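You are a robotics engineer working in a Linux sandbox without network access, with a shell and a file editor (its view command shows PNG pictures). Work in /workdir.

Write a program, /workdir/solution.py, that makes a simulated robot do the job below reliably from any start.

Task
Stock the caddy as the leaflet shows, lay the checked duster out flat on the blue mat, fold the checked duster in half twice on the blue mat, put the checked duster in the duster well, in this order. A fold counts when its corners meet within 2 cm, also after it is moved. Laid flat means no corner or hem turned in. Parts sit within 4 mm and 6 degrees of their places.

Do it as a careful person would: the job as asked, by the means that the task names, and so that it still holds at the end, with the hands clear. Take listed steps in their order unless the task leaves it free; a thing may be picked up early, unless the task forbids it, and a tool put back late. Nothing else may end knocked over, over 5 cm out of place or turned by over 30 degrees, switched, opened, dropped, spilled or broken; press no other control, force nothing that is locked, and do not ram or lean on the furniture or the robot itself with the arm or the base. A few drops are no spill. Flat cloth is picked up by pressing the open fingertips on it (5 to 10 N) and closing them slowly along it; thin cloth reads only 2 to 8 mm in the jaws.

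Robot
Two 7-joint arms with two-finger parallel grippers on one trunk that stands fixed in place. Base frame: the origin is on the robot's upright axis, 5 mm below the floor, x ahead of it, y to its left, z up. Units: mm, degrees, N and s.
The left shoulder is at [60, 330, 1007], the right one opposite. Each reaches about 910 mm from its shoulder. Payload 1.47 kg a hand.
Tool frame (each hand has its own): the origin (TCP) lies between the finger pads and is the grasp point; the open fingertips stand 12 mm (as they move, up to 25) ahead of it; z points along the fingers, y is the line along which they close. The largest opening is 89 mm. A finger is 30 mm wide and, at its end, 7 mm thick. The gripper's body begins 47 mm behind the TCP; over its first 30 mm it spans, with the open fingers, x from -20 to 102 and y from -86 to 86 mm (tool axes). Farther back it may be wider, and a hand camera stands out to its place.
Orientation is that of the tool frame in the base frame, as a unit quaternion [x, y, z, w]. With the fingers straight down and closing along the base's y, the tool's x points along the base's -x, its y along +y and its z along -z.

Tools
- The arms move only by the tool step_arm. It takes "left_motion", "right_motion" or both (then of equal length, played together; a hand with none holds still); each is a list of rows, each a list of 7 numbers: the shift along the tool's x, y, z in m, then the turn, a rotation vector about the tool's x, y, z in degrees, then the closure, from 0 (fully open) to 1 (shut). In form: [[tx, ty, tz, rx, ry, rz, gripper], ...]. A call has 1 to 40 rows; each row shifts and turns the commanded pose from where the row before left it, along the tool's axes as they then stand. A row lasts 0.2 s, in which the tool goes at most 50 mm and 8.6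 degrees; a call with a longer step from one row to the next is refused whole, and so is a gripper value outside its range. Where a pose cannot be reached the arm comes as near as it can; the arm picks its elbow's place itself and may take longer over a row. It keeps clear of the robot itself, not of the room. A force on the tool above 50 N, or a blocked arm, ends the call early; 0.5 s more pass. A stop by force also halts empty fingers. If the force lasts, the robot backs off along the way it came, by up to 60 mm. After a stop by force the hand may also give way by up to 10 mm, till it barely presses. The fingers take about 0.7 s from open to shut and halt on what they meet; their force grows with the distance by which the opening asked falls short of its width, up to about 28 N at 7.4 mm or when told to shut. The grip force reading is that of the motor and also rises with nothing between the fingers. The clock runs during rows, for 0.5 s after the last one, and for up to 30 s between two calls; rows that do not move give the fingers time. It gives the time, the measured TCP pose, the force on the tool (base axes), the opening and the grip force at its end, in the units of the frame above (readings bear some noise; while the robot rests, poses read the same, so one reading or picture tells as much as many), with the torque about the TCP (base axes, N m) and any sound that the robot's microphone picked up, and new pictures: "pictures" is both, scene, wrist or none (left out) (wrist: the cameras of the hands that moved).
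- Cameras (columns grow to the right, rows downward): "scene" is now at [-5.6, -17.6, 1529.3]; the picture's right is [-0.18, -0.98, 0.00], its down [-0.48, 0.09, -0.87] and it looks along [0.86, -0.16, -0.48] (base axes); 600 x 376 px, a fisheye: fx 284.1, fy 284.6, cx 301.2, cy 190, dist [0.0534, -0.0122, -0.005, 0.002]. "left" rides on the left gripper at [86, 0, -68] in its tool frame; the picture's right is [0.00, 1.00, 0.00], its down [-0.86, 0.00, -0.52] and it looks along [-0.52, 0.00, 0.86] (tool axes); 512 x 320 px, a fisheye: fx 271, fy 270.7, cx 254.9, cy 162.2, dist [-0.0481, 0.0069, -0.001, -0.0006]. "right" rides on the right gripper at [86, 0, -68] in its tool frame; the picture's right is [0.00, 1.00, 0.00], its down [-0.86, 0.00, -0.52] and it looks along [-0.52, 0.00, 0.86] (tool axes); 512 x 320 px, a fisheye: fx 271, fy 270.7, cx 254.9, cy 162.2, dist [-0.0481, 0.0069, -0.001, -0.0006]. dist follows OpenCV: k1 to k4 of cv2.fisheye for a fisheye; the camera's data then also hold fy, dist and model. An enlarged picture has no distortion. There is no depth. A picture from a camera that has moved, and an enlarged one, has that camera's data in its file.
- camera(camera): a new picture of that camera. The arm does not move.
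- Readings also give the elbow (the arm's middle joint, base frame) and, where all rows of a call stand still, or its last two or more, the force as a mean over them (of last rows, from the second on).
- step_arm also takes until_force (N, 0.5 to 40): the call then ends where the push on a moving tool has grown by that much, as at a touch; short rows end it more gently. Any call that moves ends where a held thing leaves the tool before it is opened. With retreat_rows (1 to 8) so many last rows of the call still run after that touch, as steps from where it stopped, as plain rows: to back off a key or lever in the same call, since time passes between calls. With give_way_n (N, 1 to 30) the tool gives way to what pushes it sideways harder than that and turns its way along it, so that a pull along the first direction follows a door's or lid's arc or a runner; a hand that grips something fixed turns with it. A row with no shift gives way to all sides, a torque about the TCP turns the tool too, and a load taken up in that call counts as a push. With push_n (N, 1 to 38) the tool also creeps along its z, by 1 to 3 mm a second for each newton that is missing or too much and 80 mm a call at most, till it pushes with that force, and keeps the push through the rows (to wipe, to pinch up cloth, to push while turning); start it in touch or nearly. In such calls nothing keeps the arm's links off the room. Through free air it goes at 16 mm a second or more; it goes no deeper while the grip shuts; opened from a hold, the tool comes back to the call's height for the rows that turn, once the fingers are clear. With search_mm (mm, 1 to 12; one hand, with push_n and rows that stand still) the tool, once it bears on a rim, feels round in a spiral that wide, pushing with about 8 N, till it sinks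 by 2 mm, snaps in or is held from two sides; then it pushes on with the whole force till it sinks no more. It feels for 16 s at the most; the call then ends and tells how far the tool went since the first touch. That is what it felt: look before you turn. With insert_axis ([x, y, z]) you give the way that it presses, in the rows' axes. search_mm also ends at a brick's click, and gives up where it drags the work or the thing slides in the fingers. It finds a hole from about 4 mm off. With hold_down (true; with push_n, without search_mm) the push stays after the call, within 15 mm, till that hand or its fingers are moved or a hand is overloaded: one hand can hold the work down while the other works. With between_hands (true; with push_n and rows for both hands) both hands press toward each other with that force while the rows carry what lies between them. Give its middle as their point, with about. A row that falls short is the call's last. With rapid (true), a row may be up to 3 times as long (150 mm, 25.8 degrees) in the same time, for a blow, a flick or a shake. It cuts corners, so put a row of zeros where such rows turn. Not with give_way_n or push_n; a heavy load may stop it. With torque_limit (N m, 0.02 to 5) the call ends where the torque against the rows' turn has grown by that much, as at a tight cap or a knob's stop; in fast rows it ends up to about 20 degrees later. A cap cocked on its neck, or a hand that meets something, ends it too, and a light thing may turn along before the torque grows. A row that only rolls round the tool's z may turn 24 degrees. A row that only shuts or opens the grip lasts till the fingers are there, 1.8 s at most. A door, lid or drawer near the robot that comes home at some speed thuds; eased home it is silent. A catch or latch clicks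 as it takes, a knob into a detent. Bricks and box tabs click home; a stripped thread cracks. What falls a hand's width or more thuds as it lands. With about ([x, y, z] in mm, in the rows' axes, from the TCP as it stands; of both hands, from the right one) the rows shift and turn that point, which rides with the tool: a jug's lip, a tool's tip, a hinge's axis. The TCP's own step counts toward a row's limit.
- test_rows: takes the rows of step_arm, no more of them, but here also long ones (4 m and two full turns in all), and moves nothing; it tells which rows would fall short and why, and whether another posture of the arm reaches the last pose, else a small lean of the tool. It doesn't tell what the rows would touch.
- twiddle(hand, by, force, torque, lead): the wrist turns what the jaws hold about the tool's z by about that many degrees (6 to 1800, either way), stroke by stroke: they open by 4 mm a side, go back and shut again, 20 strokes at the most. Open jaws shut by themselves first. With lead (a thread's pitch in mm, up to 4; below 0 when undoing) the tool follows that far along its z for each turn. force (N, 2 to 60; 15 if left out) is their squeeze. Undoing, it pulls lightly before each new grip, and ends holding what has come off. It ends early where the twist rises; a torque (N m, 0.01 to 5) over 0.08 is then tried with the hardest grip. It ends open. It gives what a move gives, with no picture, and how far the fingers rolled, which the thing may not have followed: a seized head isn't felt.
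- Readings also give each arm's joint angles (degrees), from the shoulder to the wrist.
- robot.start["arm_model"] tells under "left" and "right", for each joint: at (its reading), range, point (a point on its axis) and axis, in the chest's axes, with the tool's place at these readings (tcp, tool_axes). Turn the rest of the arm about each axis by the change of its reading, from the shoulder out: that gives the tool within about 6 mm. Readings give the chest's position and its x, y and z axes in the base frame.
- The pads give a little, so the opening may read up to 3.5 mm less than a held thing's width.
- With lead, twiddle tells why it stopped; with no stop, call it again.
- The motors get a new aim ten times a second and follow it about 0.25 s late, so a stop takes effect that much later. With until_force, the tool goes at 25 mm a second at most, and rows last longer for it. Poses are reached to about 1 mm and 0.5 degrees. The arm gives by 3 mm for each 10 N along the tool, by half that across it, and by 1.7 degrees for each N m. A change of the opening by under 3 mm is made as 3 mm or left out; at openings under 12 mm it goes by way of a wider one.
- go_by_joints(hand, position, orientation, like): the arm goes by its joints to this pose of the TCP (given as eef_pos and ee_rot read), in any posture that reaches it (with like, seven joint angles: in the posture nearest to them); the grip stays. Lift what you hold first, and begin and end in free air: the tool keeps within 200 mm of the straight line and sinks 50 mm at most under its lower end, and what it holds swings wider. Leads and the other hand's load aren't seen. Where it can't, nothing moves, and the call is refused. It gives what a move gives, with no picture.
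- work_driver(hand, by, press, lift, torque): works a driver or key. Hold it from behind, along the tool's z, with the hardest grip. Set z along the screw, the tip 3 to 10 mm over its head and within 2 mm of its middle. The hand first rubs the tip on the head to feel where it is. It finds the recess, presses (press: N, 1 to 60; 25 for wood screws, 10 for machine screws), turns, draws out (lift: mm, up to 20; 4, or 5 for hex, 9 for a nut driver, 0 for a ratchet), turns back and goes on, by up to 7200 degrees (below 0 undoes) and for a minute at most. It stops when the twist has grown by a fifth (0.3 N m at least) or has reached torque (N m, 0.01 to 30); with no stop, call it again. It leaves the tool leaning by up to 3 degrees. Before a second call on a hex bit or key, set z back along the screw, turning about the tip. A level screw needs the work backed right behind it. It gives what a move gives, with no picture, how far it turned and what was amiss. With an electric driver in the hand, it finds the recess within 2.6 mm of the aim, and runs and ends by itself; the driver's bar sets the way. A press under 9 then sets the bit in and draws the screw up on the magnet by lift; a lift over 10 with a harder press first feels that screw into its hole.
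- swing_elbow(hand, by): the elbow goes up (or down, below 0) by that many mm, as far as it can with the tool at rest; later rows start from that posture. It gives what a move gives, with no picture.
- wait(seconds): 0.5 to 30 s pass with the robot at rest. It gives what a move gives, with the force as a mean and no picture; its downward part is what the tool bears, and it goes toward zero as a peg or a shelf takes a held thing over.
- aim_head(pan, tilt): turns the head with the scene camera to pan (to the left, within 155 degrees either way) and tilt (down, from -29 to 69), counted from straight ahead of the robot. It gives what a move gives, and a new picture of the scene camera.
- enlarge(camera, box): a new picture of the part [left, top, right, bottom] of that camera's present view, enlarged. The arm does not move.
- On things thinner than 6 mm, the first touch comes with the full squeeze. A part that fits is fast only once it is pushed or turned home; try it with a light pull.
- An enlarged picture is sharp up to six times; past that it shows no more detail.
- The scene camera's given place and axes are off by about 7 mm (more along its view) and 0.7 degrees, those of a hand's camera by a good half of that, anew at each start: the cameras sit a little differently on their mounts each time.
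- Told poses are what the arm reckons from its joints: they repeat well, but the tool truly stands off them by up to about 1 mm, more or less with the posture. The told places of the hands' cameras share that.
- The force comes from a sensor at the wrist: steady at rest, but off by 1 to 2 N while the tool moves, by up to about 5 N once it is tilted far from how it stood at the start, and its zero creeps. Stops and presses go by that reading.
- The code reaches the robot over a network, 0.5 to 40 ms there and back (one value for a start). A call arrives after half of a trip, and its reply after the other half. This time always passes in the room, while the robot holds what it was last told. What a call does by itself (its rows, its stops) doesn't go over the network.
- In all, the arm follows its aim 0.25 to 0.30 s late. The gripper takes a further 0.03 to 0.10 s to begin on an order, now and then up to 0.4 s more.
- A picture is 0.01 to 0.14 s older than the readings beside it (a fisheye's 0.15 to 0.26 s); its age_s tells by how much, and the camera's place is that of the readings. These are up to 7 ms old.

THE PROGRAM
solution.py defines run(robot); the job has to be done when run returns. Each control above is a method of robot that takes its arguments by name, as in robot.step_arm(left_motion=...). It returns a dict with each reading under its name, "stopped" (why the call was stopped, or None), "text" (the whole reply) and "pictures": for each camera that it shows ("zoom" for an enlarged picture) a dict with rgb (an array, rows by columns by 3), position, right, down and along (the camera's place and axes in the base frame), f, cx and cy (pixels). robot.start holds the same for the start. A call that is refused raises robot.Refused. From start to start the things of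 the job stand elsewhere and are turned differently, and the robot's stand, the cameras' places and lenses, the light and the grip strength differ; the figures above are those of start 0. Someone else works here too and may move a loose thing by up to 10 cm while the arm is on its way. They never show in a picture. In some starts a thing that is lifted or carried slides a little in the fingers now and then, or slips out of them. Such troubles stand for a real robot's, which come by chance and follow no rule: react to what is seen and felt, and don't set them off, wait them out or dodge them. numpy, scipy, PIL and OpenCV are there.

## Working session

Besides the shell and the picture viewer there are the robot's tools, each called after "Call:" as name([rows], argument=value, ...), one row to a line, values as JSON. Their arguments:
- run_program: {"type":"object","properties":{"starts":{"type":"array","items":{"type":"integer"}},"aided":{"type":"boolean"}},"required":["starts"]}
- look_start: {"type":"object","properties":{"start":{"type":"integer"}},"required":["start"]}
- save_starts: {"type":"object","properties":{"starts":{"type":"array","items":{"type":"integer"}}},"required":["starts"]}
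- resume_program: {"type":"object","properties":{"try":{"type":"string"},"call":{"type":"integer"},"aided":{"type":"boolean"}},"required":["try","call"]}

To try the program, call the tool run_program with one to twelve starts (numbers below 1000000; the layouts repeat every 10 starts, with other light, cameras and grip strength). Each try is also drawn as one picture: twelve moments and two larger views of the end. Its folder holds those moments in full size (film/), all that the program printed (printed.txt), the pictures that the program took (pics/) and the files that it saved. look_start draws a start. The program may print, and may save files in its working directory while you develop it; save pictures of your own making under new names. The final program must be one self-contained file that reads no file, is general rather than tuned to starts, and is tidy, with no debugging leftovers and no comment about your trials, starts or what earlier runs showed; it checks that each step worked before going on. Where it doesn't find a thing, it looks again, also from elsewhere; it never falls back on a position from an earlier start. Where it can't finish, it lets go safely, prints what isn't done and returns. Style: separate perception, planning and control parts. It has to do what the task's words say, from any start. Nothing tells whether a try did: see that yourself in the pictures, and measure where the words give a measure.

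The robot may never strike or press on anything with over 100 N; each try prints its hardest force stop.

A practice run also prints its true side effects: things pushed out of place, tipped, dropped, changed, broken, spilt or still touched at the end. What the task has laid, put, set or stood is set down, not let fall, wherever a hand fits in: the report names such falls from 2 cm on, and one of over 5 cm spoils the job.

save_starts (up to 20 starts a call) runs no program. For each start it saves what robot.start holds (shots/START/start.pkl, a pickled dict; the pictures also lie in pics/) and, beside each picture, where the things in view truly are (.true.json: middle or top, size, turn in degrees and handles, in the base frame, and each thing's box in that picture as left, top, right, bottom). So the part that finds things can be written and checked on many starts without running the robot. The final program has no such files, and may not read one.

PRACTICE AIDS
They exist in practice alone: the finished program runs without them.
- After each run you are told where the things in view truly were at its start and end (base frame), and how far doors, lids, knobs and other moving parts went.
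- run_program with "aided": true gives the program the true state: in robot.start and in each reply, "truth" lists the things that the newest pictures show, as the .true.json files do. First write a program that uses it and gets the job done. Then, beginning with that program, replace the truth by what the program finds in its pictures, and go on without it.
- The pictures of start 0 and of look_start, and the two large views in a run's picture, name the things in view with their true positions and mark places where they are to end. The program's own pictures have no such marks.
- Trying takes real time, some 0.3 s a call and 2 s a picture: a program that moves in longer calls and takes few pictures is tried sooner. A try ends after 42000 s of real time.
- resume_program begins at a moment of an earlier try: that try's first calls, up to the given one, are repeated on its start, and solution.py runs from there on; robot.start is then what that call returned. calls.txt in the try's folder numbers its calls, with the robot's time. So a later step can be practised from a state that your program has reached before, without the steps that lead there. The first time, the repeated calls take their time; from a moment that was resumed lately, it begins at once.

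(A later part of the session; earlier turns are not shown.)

View /workdir/tmp/a.png

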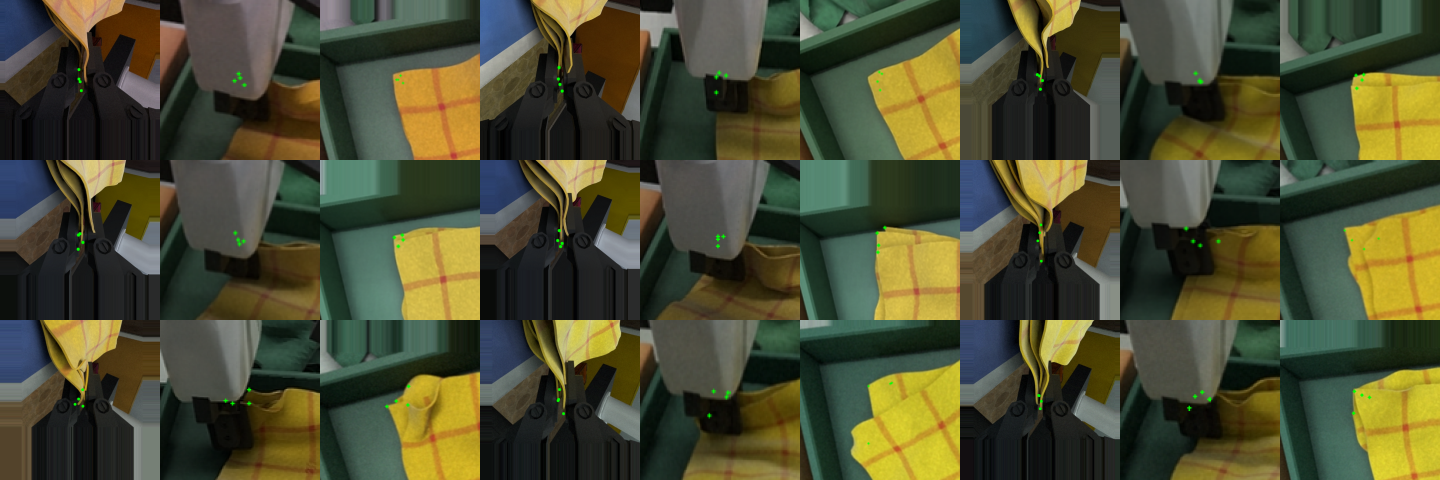

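```bash
cd /workdir; wc -l src/*; cat build.sh; cat res.sh
```

```text
    88 src/dev.py
    85 src/explib.py
   195 src/p1_base.py
   195 src/p2_models.py
   262 src/p3_see.py
   261 src/p4_parts.py
   221 src/p5_cloth.py
   143 src/p6_plan.py
   241 src/p75_clothplan.py
   142 src/p7_partplan.py
   212 src/p8_control.py
    77 src/p90_site.py
   196 src/p92_stock.py
   472 src/p94_duster.py
    66 src/p96_run.py
  2856 total
#!/bin/bash
# build.sh exp/NAME.py -> dev build with that run(); build.sh final -> stripped build
cd /workdir
if [ "$1" = final ]; then cat src/p[0-9]*.py | grep -v '# DEV' > solution.py
else cat src/p[0-9]*.py src/dev.py "$@" > solution.py; fi
python3 -m py_compile solution.py && wc -l solution.py
#!/bin/bash
for d in /workdir/runs/$1*; do echo -n "${d##*start}: "; grep -E "RESULT|TROUBLE|STOPPED|FLAT|STILL|STOCKED|DONE|Error|CHECK" $d/log.txt | sed -E 's/<run_path>.Trouble: //; s/^c([0-9]+) t[0-9]+ (FLAT|STOCKED|DONE)/\2@\1/; s/^c[0-9]+ t[0-9]+ RESULT ([A-Z0-9]+) ([0-9]+).*/\1=\2/; s/ t[0-9]+ +/ /; s/TURNED/T/; s/READY/R/; s/PROBED/P/; s/TROUBLE/!/; s/STOPPED: stopped in row [0-9]+/STOP/' | cut -c1-56 | tr '\n' ' '; echo; done
```

```bash
cd /workdir; cat src/p75_clothplan.py
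```

```text
# ======================================================================================
# Planning: holding the duster
# ======================================================================================

PINCH_HOVER, PINCH_OVERHANG, RELEASE_OPENING, SMOOTHING_SPAN, PATTING_RUN = 70, 9, 16, 50, 28
DOUBLED_CLOTH, LAYER = 1.25, 1.1


@dataclass
class Pinch(Option):
    """A way to pinch the cloth: the fingers close along way and meet at point, while the hand moves by shift."""
    point: np.ndarray
    way: np.ndarray
    opening: float
    shift: np.ndarray
    tip: Tip = None

    @property
    def yaw(self):
        return tool_coordinates(self.hand, self.pose)[3]

    @property
    def tilt(self):
        return float(np.degrees(np.arcsin(self.pose.R[2, 0])))

    def yaw_for(self, way, point):
        """The yaw that turns the pinch this way at point, as far as the wrist rolls with ease."""
        ahead = azimuth(self.hand, point)
        return ahead + np.clip(wrap(self.yaw + heading(way) - heading(self.way) - ahead), -120, 120)

    def aimed_at(self, tip, deeper):
        """The same pinch for a tip that lies a little elsewhere, gathering so much more."""
        move = tip.p - self.tip.p + deeper * self.way
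        return Pinch(self.hand, self.pose.shifted(move), self.cost, self.point + move, self.way, self.opening + deeper,
                     self.shift + deeper / 2 * self.way, tip)

    def leaned(self, lean):
        """The same pinch with the fingers pointing a little toward lean, which raises the finger on that side."""
        return replace(self, pose=Pose(self.point, leaning(lean)) * self.pose.shifted(-self.point))

    def strain(self, way, point):
        """How hard it is on the wrist to turn the pinch this way at point."""
        roll = abs(wrap(self.yaw + heading(way) - heading(self.way) - azimuth(self.hand, point)))
        return 0.1 * roll + 0.6 * max(roll - 120, 0)


def pinch_options(hand, point, way, opening, relief, shift=np.zeros(3), least_tilt=-16):
    """The poses in which both fingertips stand on the mat for this pinch."""
    options = []
    for yaw, tilt in itertools.product(heading(way) + vec(-90, 90), range(least_tilt, 53, 4)):
        R = tool_pose(point, yaw, tilt * toward(yaw)).R
        pose = Pose(point - R @ [-13 * np.clip(R[2, 0] / 0.17, -1, 1), 0, fingertip_lead(0)], R)
        opened = pose.shifted(-shift + (fingertip_lead(opening) - fingertip_lead(0)) * -R[:, 2])
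        if reachable(hand, pose) and reachable(hand, opened) and relief.under_hand(opened, opening) > -4:
            options.append(Pinch(hand, pose, abs(tilt) + 0.1 * abs(wrist_roll(hand, pose)), point, way, opening, shift))
    return options


def tip_options(hand, tip, depth, relief, goal=None):
    """The ways to gather so much cloth at a tip against the inner finger. goal tells where the tip will go."""
    options, opening = [], depth + PINCH_OVERHANG
    for skew in range(-45, 46, 15):
        way = turn_z(skew) @ tip.inward
        for pinch in pinch_options(hand, tip.p + 7 * tip.inward + (depth - 7) * way, way, opening, relief, opening / 2 * way):
            pinch.tip = tip
            pinch.cost += skew ** 2 / 40 + (pinch.strain(goal.inward, goal.p) if goal else 0)
            options.append(pinch)
    return options


def smoothing_options(hand, start, outward, relief):
    """The ways to set the shut fingers down at start and to open them, so that one holds and one strokes outward."""
    options = []
    for skew in range(-30, 31, 15):
        shift = SMOOTHING_SPAN / 2 * turn_z(skew) @ outward
        options += [Pinch(hand, p.pose, p.cost + skew ** 2 / 30, p.point, p.way, 0, shift + 1.5 * UP).leaned(3.5 * p.way)
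                    for p in pinch_options(hand, start + shift, unit(shift), SMOOTHING_SPAN, relief)]
    return options


def patting_options(hand, tip, relief):
    """The ways to press the shut fingertips on a tip, after they have pushed it outward."""
    return [Pinch(hand, p.pose, p.cost + skew ** 2 / 30, p.point, p.way, 0, -PATTING_RUN * tip.inward)
            for skew in range(-45, 46, 15)
            for p in pinch_options(hand, tip.p, turn_z(skew) @ tip.inward, 0, relief)]


def holding_options(pinch, relief, before, point, yaw, slant=(0, 0), weights=(1, 1)):
    """The tool poses that hold the pinched cloth at point, with no part of the fingertips below it.

    slant holds the leans, along and across the pads, that suit the cloth best, and weights how much each matters.
    before is the hand's last pose.
    """
    held, options = pinch.pose.local(pinch.point), []
    fingers = np.vstack([box.corners() for box in hand_boxes(RELEASE_OPENING) if box.kind == "finger"])
    for change in itertools.product(range(-54, 67, 6), range(-60, 61, 6)):
        tilt, roll = np.add(slant, change)
        R = turn_z(yaw) @ leaning([0, roll]) @ leaning([tilt, 0]) @ FINGERS_DOWN
        pose = Pose(at_height(point - R @ held, point[2] - (fingers @ R[2]).min()), R)
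        if reachable(pinch.hand, pose) and relief.under_hand(pose, RELEASE_OPENING) > 0:
            swing = np.degrees(norm(R[:, 2] - before.R[:, 2]))
            options.append(Option(pinch.hand, pose, norm(np.multiply(change, weights)) ** 2 + 0.5 * swing ** 2))
    return options


def plan_route(pinches, stations, relief):
    """Tool paths that take the pinched cloth through stations: for each hand a list of (point, yaw[, slant])."""
    paths = {hand: [pinch.pose] for hand, pinch in pinches.items()}
    for step in zip(*(stations[hand] for hand in pinches)):
        chosen = choose([holding_options(pinch, relief, paths[hand][-1], *station)
                         for (hand, pinch), station in zip(pinches.items(), step)])
        for hand, option in chosen.items():
            paths[hand].append(option.pose)
    return {hand: path[1:] for hand, path in paths.items()}


def displacement(start, goal, spin):
    """The motion that takes start to goal and turns things about it by spin."""
    return Pose(goal, turn_z(spin)) * Pose(-start)


def shoving_options(hand, point, way, opening, motions, relief):
    """The ways to stand the open fingers on the cloth from which the hand can follow all the motions."""
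    options = []
    for press in pinch_options(hand, point, way, opening, relief):
        poses = [motion * press.pose for motion in motions]
        rolls = np.unwrap([wrist_roll(hand, pose) for pose in (press.pose, *poses)], period=360)
        if np.abs(rolls).max() < 140 and all(reachable(hand, pose) for pose in poses):
            options.append(press)
    return options


def plan_fetching(points, relief):
    """Pinch and path for the left hand to take the cloth at one of these points and to trail it onto the mat."""
    for point in points:
        point = point - relief.clearance(point[None]) * UP
        options = [pinch for way in range(0, 180, 45) for pinch in pinch_options("left", point, toward(way), 40, relief)]
        if options:
            pinches = choose([options])
            line = [point + 360 * UP, *(relief.mat([-60, y, z]) for y, z in ((130, 370), (100, 200), (10, 20)))]
            return pinches, plan_route(pinches, {"left": [(p, pinches["left"].yaw) for p in line]}, relief)
    raise Trouble("the duster was not found")


def plan_putting_back(hand, pose, mat):
    """A path that lifts hanging cloth over the table, wherever it is held, and lowers it onto the mat."""
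    side = np.clip(mat.local(pose.p)[1], -150, 150)
    points = (at_height(pose.p, mat.p[2] + 320), mat([-20, side, 320]), mat([50, side, 45]))
    return [within_reach(hand, Pose(point, pose.R)) for point in points]


def probing_pose(hand, corner, depth):
    """The tool pose in which the shut fingertips reach just so far into a corner, along each of its two sides."""
    sides = [turn_z(angle) @ corner.inward for angle in (-45, 45)]
    rolls = [wrap(heading(side) - azimuth(hand, corner.p), 180) for side in sides]
    widths = (15, 7) if abs(rolls[0]) < abs(rolls[1]) else (7, 15)
    place = corner.p + np.subtract(depth, widths) @ sides + fingertip_lead(0) * UP
    return tool_pose(place, azimuth(hand, corner.p) + min(rolls, key=abs))


def peek_pose(hand, point):
    """A tool pose that puts the hand's camera straight above point."""
    yaw = azimuth(hand, point)
    for tilt in range(20, 60, 4):
        R = tool_pose(point, yaw, tilt * toward(yaw)).R
        pose = Pose(point + 210 * UP - R @ CAMERA_PLACE, R)
        if spare_reach(hand, pose) >= 0:
            break
    return pose


def fold_misfit(corners):
    """How far apart corners that lie like this would end up after a perfect first fold."""
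    line = unit(corners[2] + corners[3] - corners[0] - corners[1])
    return max(abs((corners[1] - corners[0]) @ line), abs((corners[2] - corners[3]) @ line))


# A hem that juts out over the table's front edge is taken by its faces, from the sides. Places are in the mat's frame.
OVERHANGS, SCOOP_DEPTHS = {1: 15, 2: 18, 4: 22}, {1: 28, 2: 32, 4: 36}
SCOOP_X, SCOOP_OPENING, SIDE_RELEASE = TABLE_EDGE - 19, 85, 30
OUTWARD = {"left": 1, "right": -1}
# Stations of the lower fingertips: how far ahead, outward and up, and by how much the hem has been turned over.
SCOOPING = ((-32, 5, 70, 0), (-32, 5, -40, 0), (-1, 5, -40, 0))
RAISING = ((0, 5, -30, 0), (0, 5, -18, 0), (0, 5, 0, 0))
PULLING = ((-5, -1, 25, 10), (-75, -1, 70, 35))
WITHDRAWING = ((0, 4, 11, 180), (0, 48, 37, 180), (-20, 60, 110, 160), (-40, 80, 220, 100))
# The share of the way from there to the free corners, the height and the turn.
TURNING_OVER = ((0.26, 115, 65), (0.5, 145, 95), (0.74, 100, 130), (0.93, 50, 160), (0.985, 28, 172), (1, 16, 180))
# How far the free corners follow the pull, and how far they creep as the upper half comes down.
PULLED, CREEPS = vec(-98, 0, 0), {1: vec(2, 0, 0), 2: vec(0, 1.5, 0)}
# Where the held corners pass in the caddy's frame, and the heading in which the cloth trails there.
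STOWING_TRAIL = (((-190, -225, 45), -70), ((-122, -120, 52), -100), ((-62, -50, 48), -120), ((5, 12, 28), -130), ((48, 52, 5), -135))


def side_pose(hand, relief, tip, roll, opening=0):
    """A tool pose that points inward with the lower fingertip at tip. As it rolls, the camera passes underneath.

    It stands steeper or higher where something is in the way. It points a little ahead where it is below the
    table's edge, and where the arm is too short.
    """
    side, mat = OUTWARD[hand], relief.mat
    for rise, lean, ahead in itertools.product((0, 6, 12), range(56, 44, -2), range(0, 25, 2)):
        way = mat.yaw - side * (90 - ahead - np.interp(tip[2], (-30, -18), (10, 0)))
        R = tool_pose(mat.p, way + side * (90 + roll), lean * toward(way)).R
        pose = Pose(mat(tip + rise * UP) - R @ [0, -np.sign(R[2, 1]) * opening / 2, fingertip_lead(opening)], R)
        if spare_reach(hand, pose) > 5 and (tip[0] < TABLE_EDGE or relief.under_hand(pose, opening) > 0):
            return pose
    raise Trouble(f"the {hand} hand cannot get to the hem")


def side_paths(relief, places, stations, opening=0):
    """For each hand its poses at these stations, counted from its place."""
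    return {hand: [side_pose(hand, relief, place + vec(x, OUTWARD[hand] * y, z), roll, opening) for x, y, z, roll in stations]
            for hand, place in places.items()}


def best_fold(held, free, weights):
    """The half turn about a crease that brings the held corners nearest to the free ones."""
    middle = np.average((held + free) / 2, 0, weights)
    folds = [Pose(middle, turn(180 * toward(way))) * Pose(-middle) for way in np.arange(75, 105, 0.2)]
    return min(folds, key=lambda fold: norm(fold(held) - free) ** 2 @ weights)


def plan_turning_over(relief, grips, places):
    """The arcs round the crease on which the hands go from the end of the pull to their places, the hem just slack."""
    starts = {hand: grip + [PULLING[-1][0], 0, 0] for hand, grip in grips.items()}
    mean_span, paths = np.mean([norm(places[hand] - starts[hand]) for hand in HANDS]), {}
    for hand, start in starts.items():
        span = places[hand] - start
        paths[hand] = [side_pose(hand, relief, start + share * span + [0, -OUTWARD[hand], z * norm(span) / mean_span], roll)
                       for share, z, roll in TURNING_OVER]
    return paths


def plan_stowing(pose, caddy, relief):
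    """The left hand's path from pose: it leads the held corners to the well, and across it."""
    hold = Pinch("left", pose, 0, pose(fingertip_lead(0) * UP), pose.R[:, 1], 0, np.zeros(3))
    stations = [(caddy(point), caddy.yaw + way + 45, (0, -25), (1.5, 1)) for point, way in STOWING_TRAIL]
    return plan_route({"left": hold}, {"left": stations}, relief)
```

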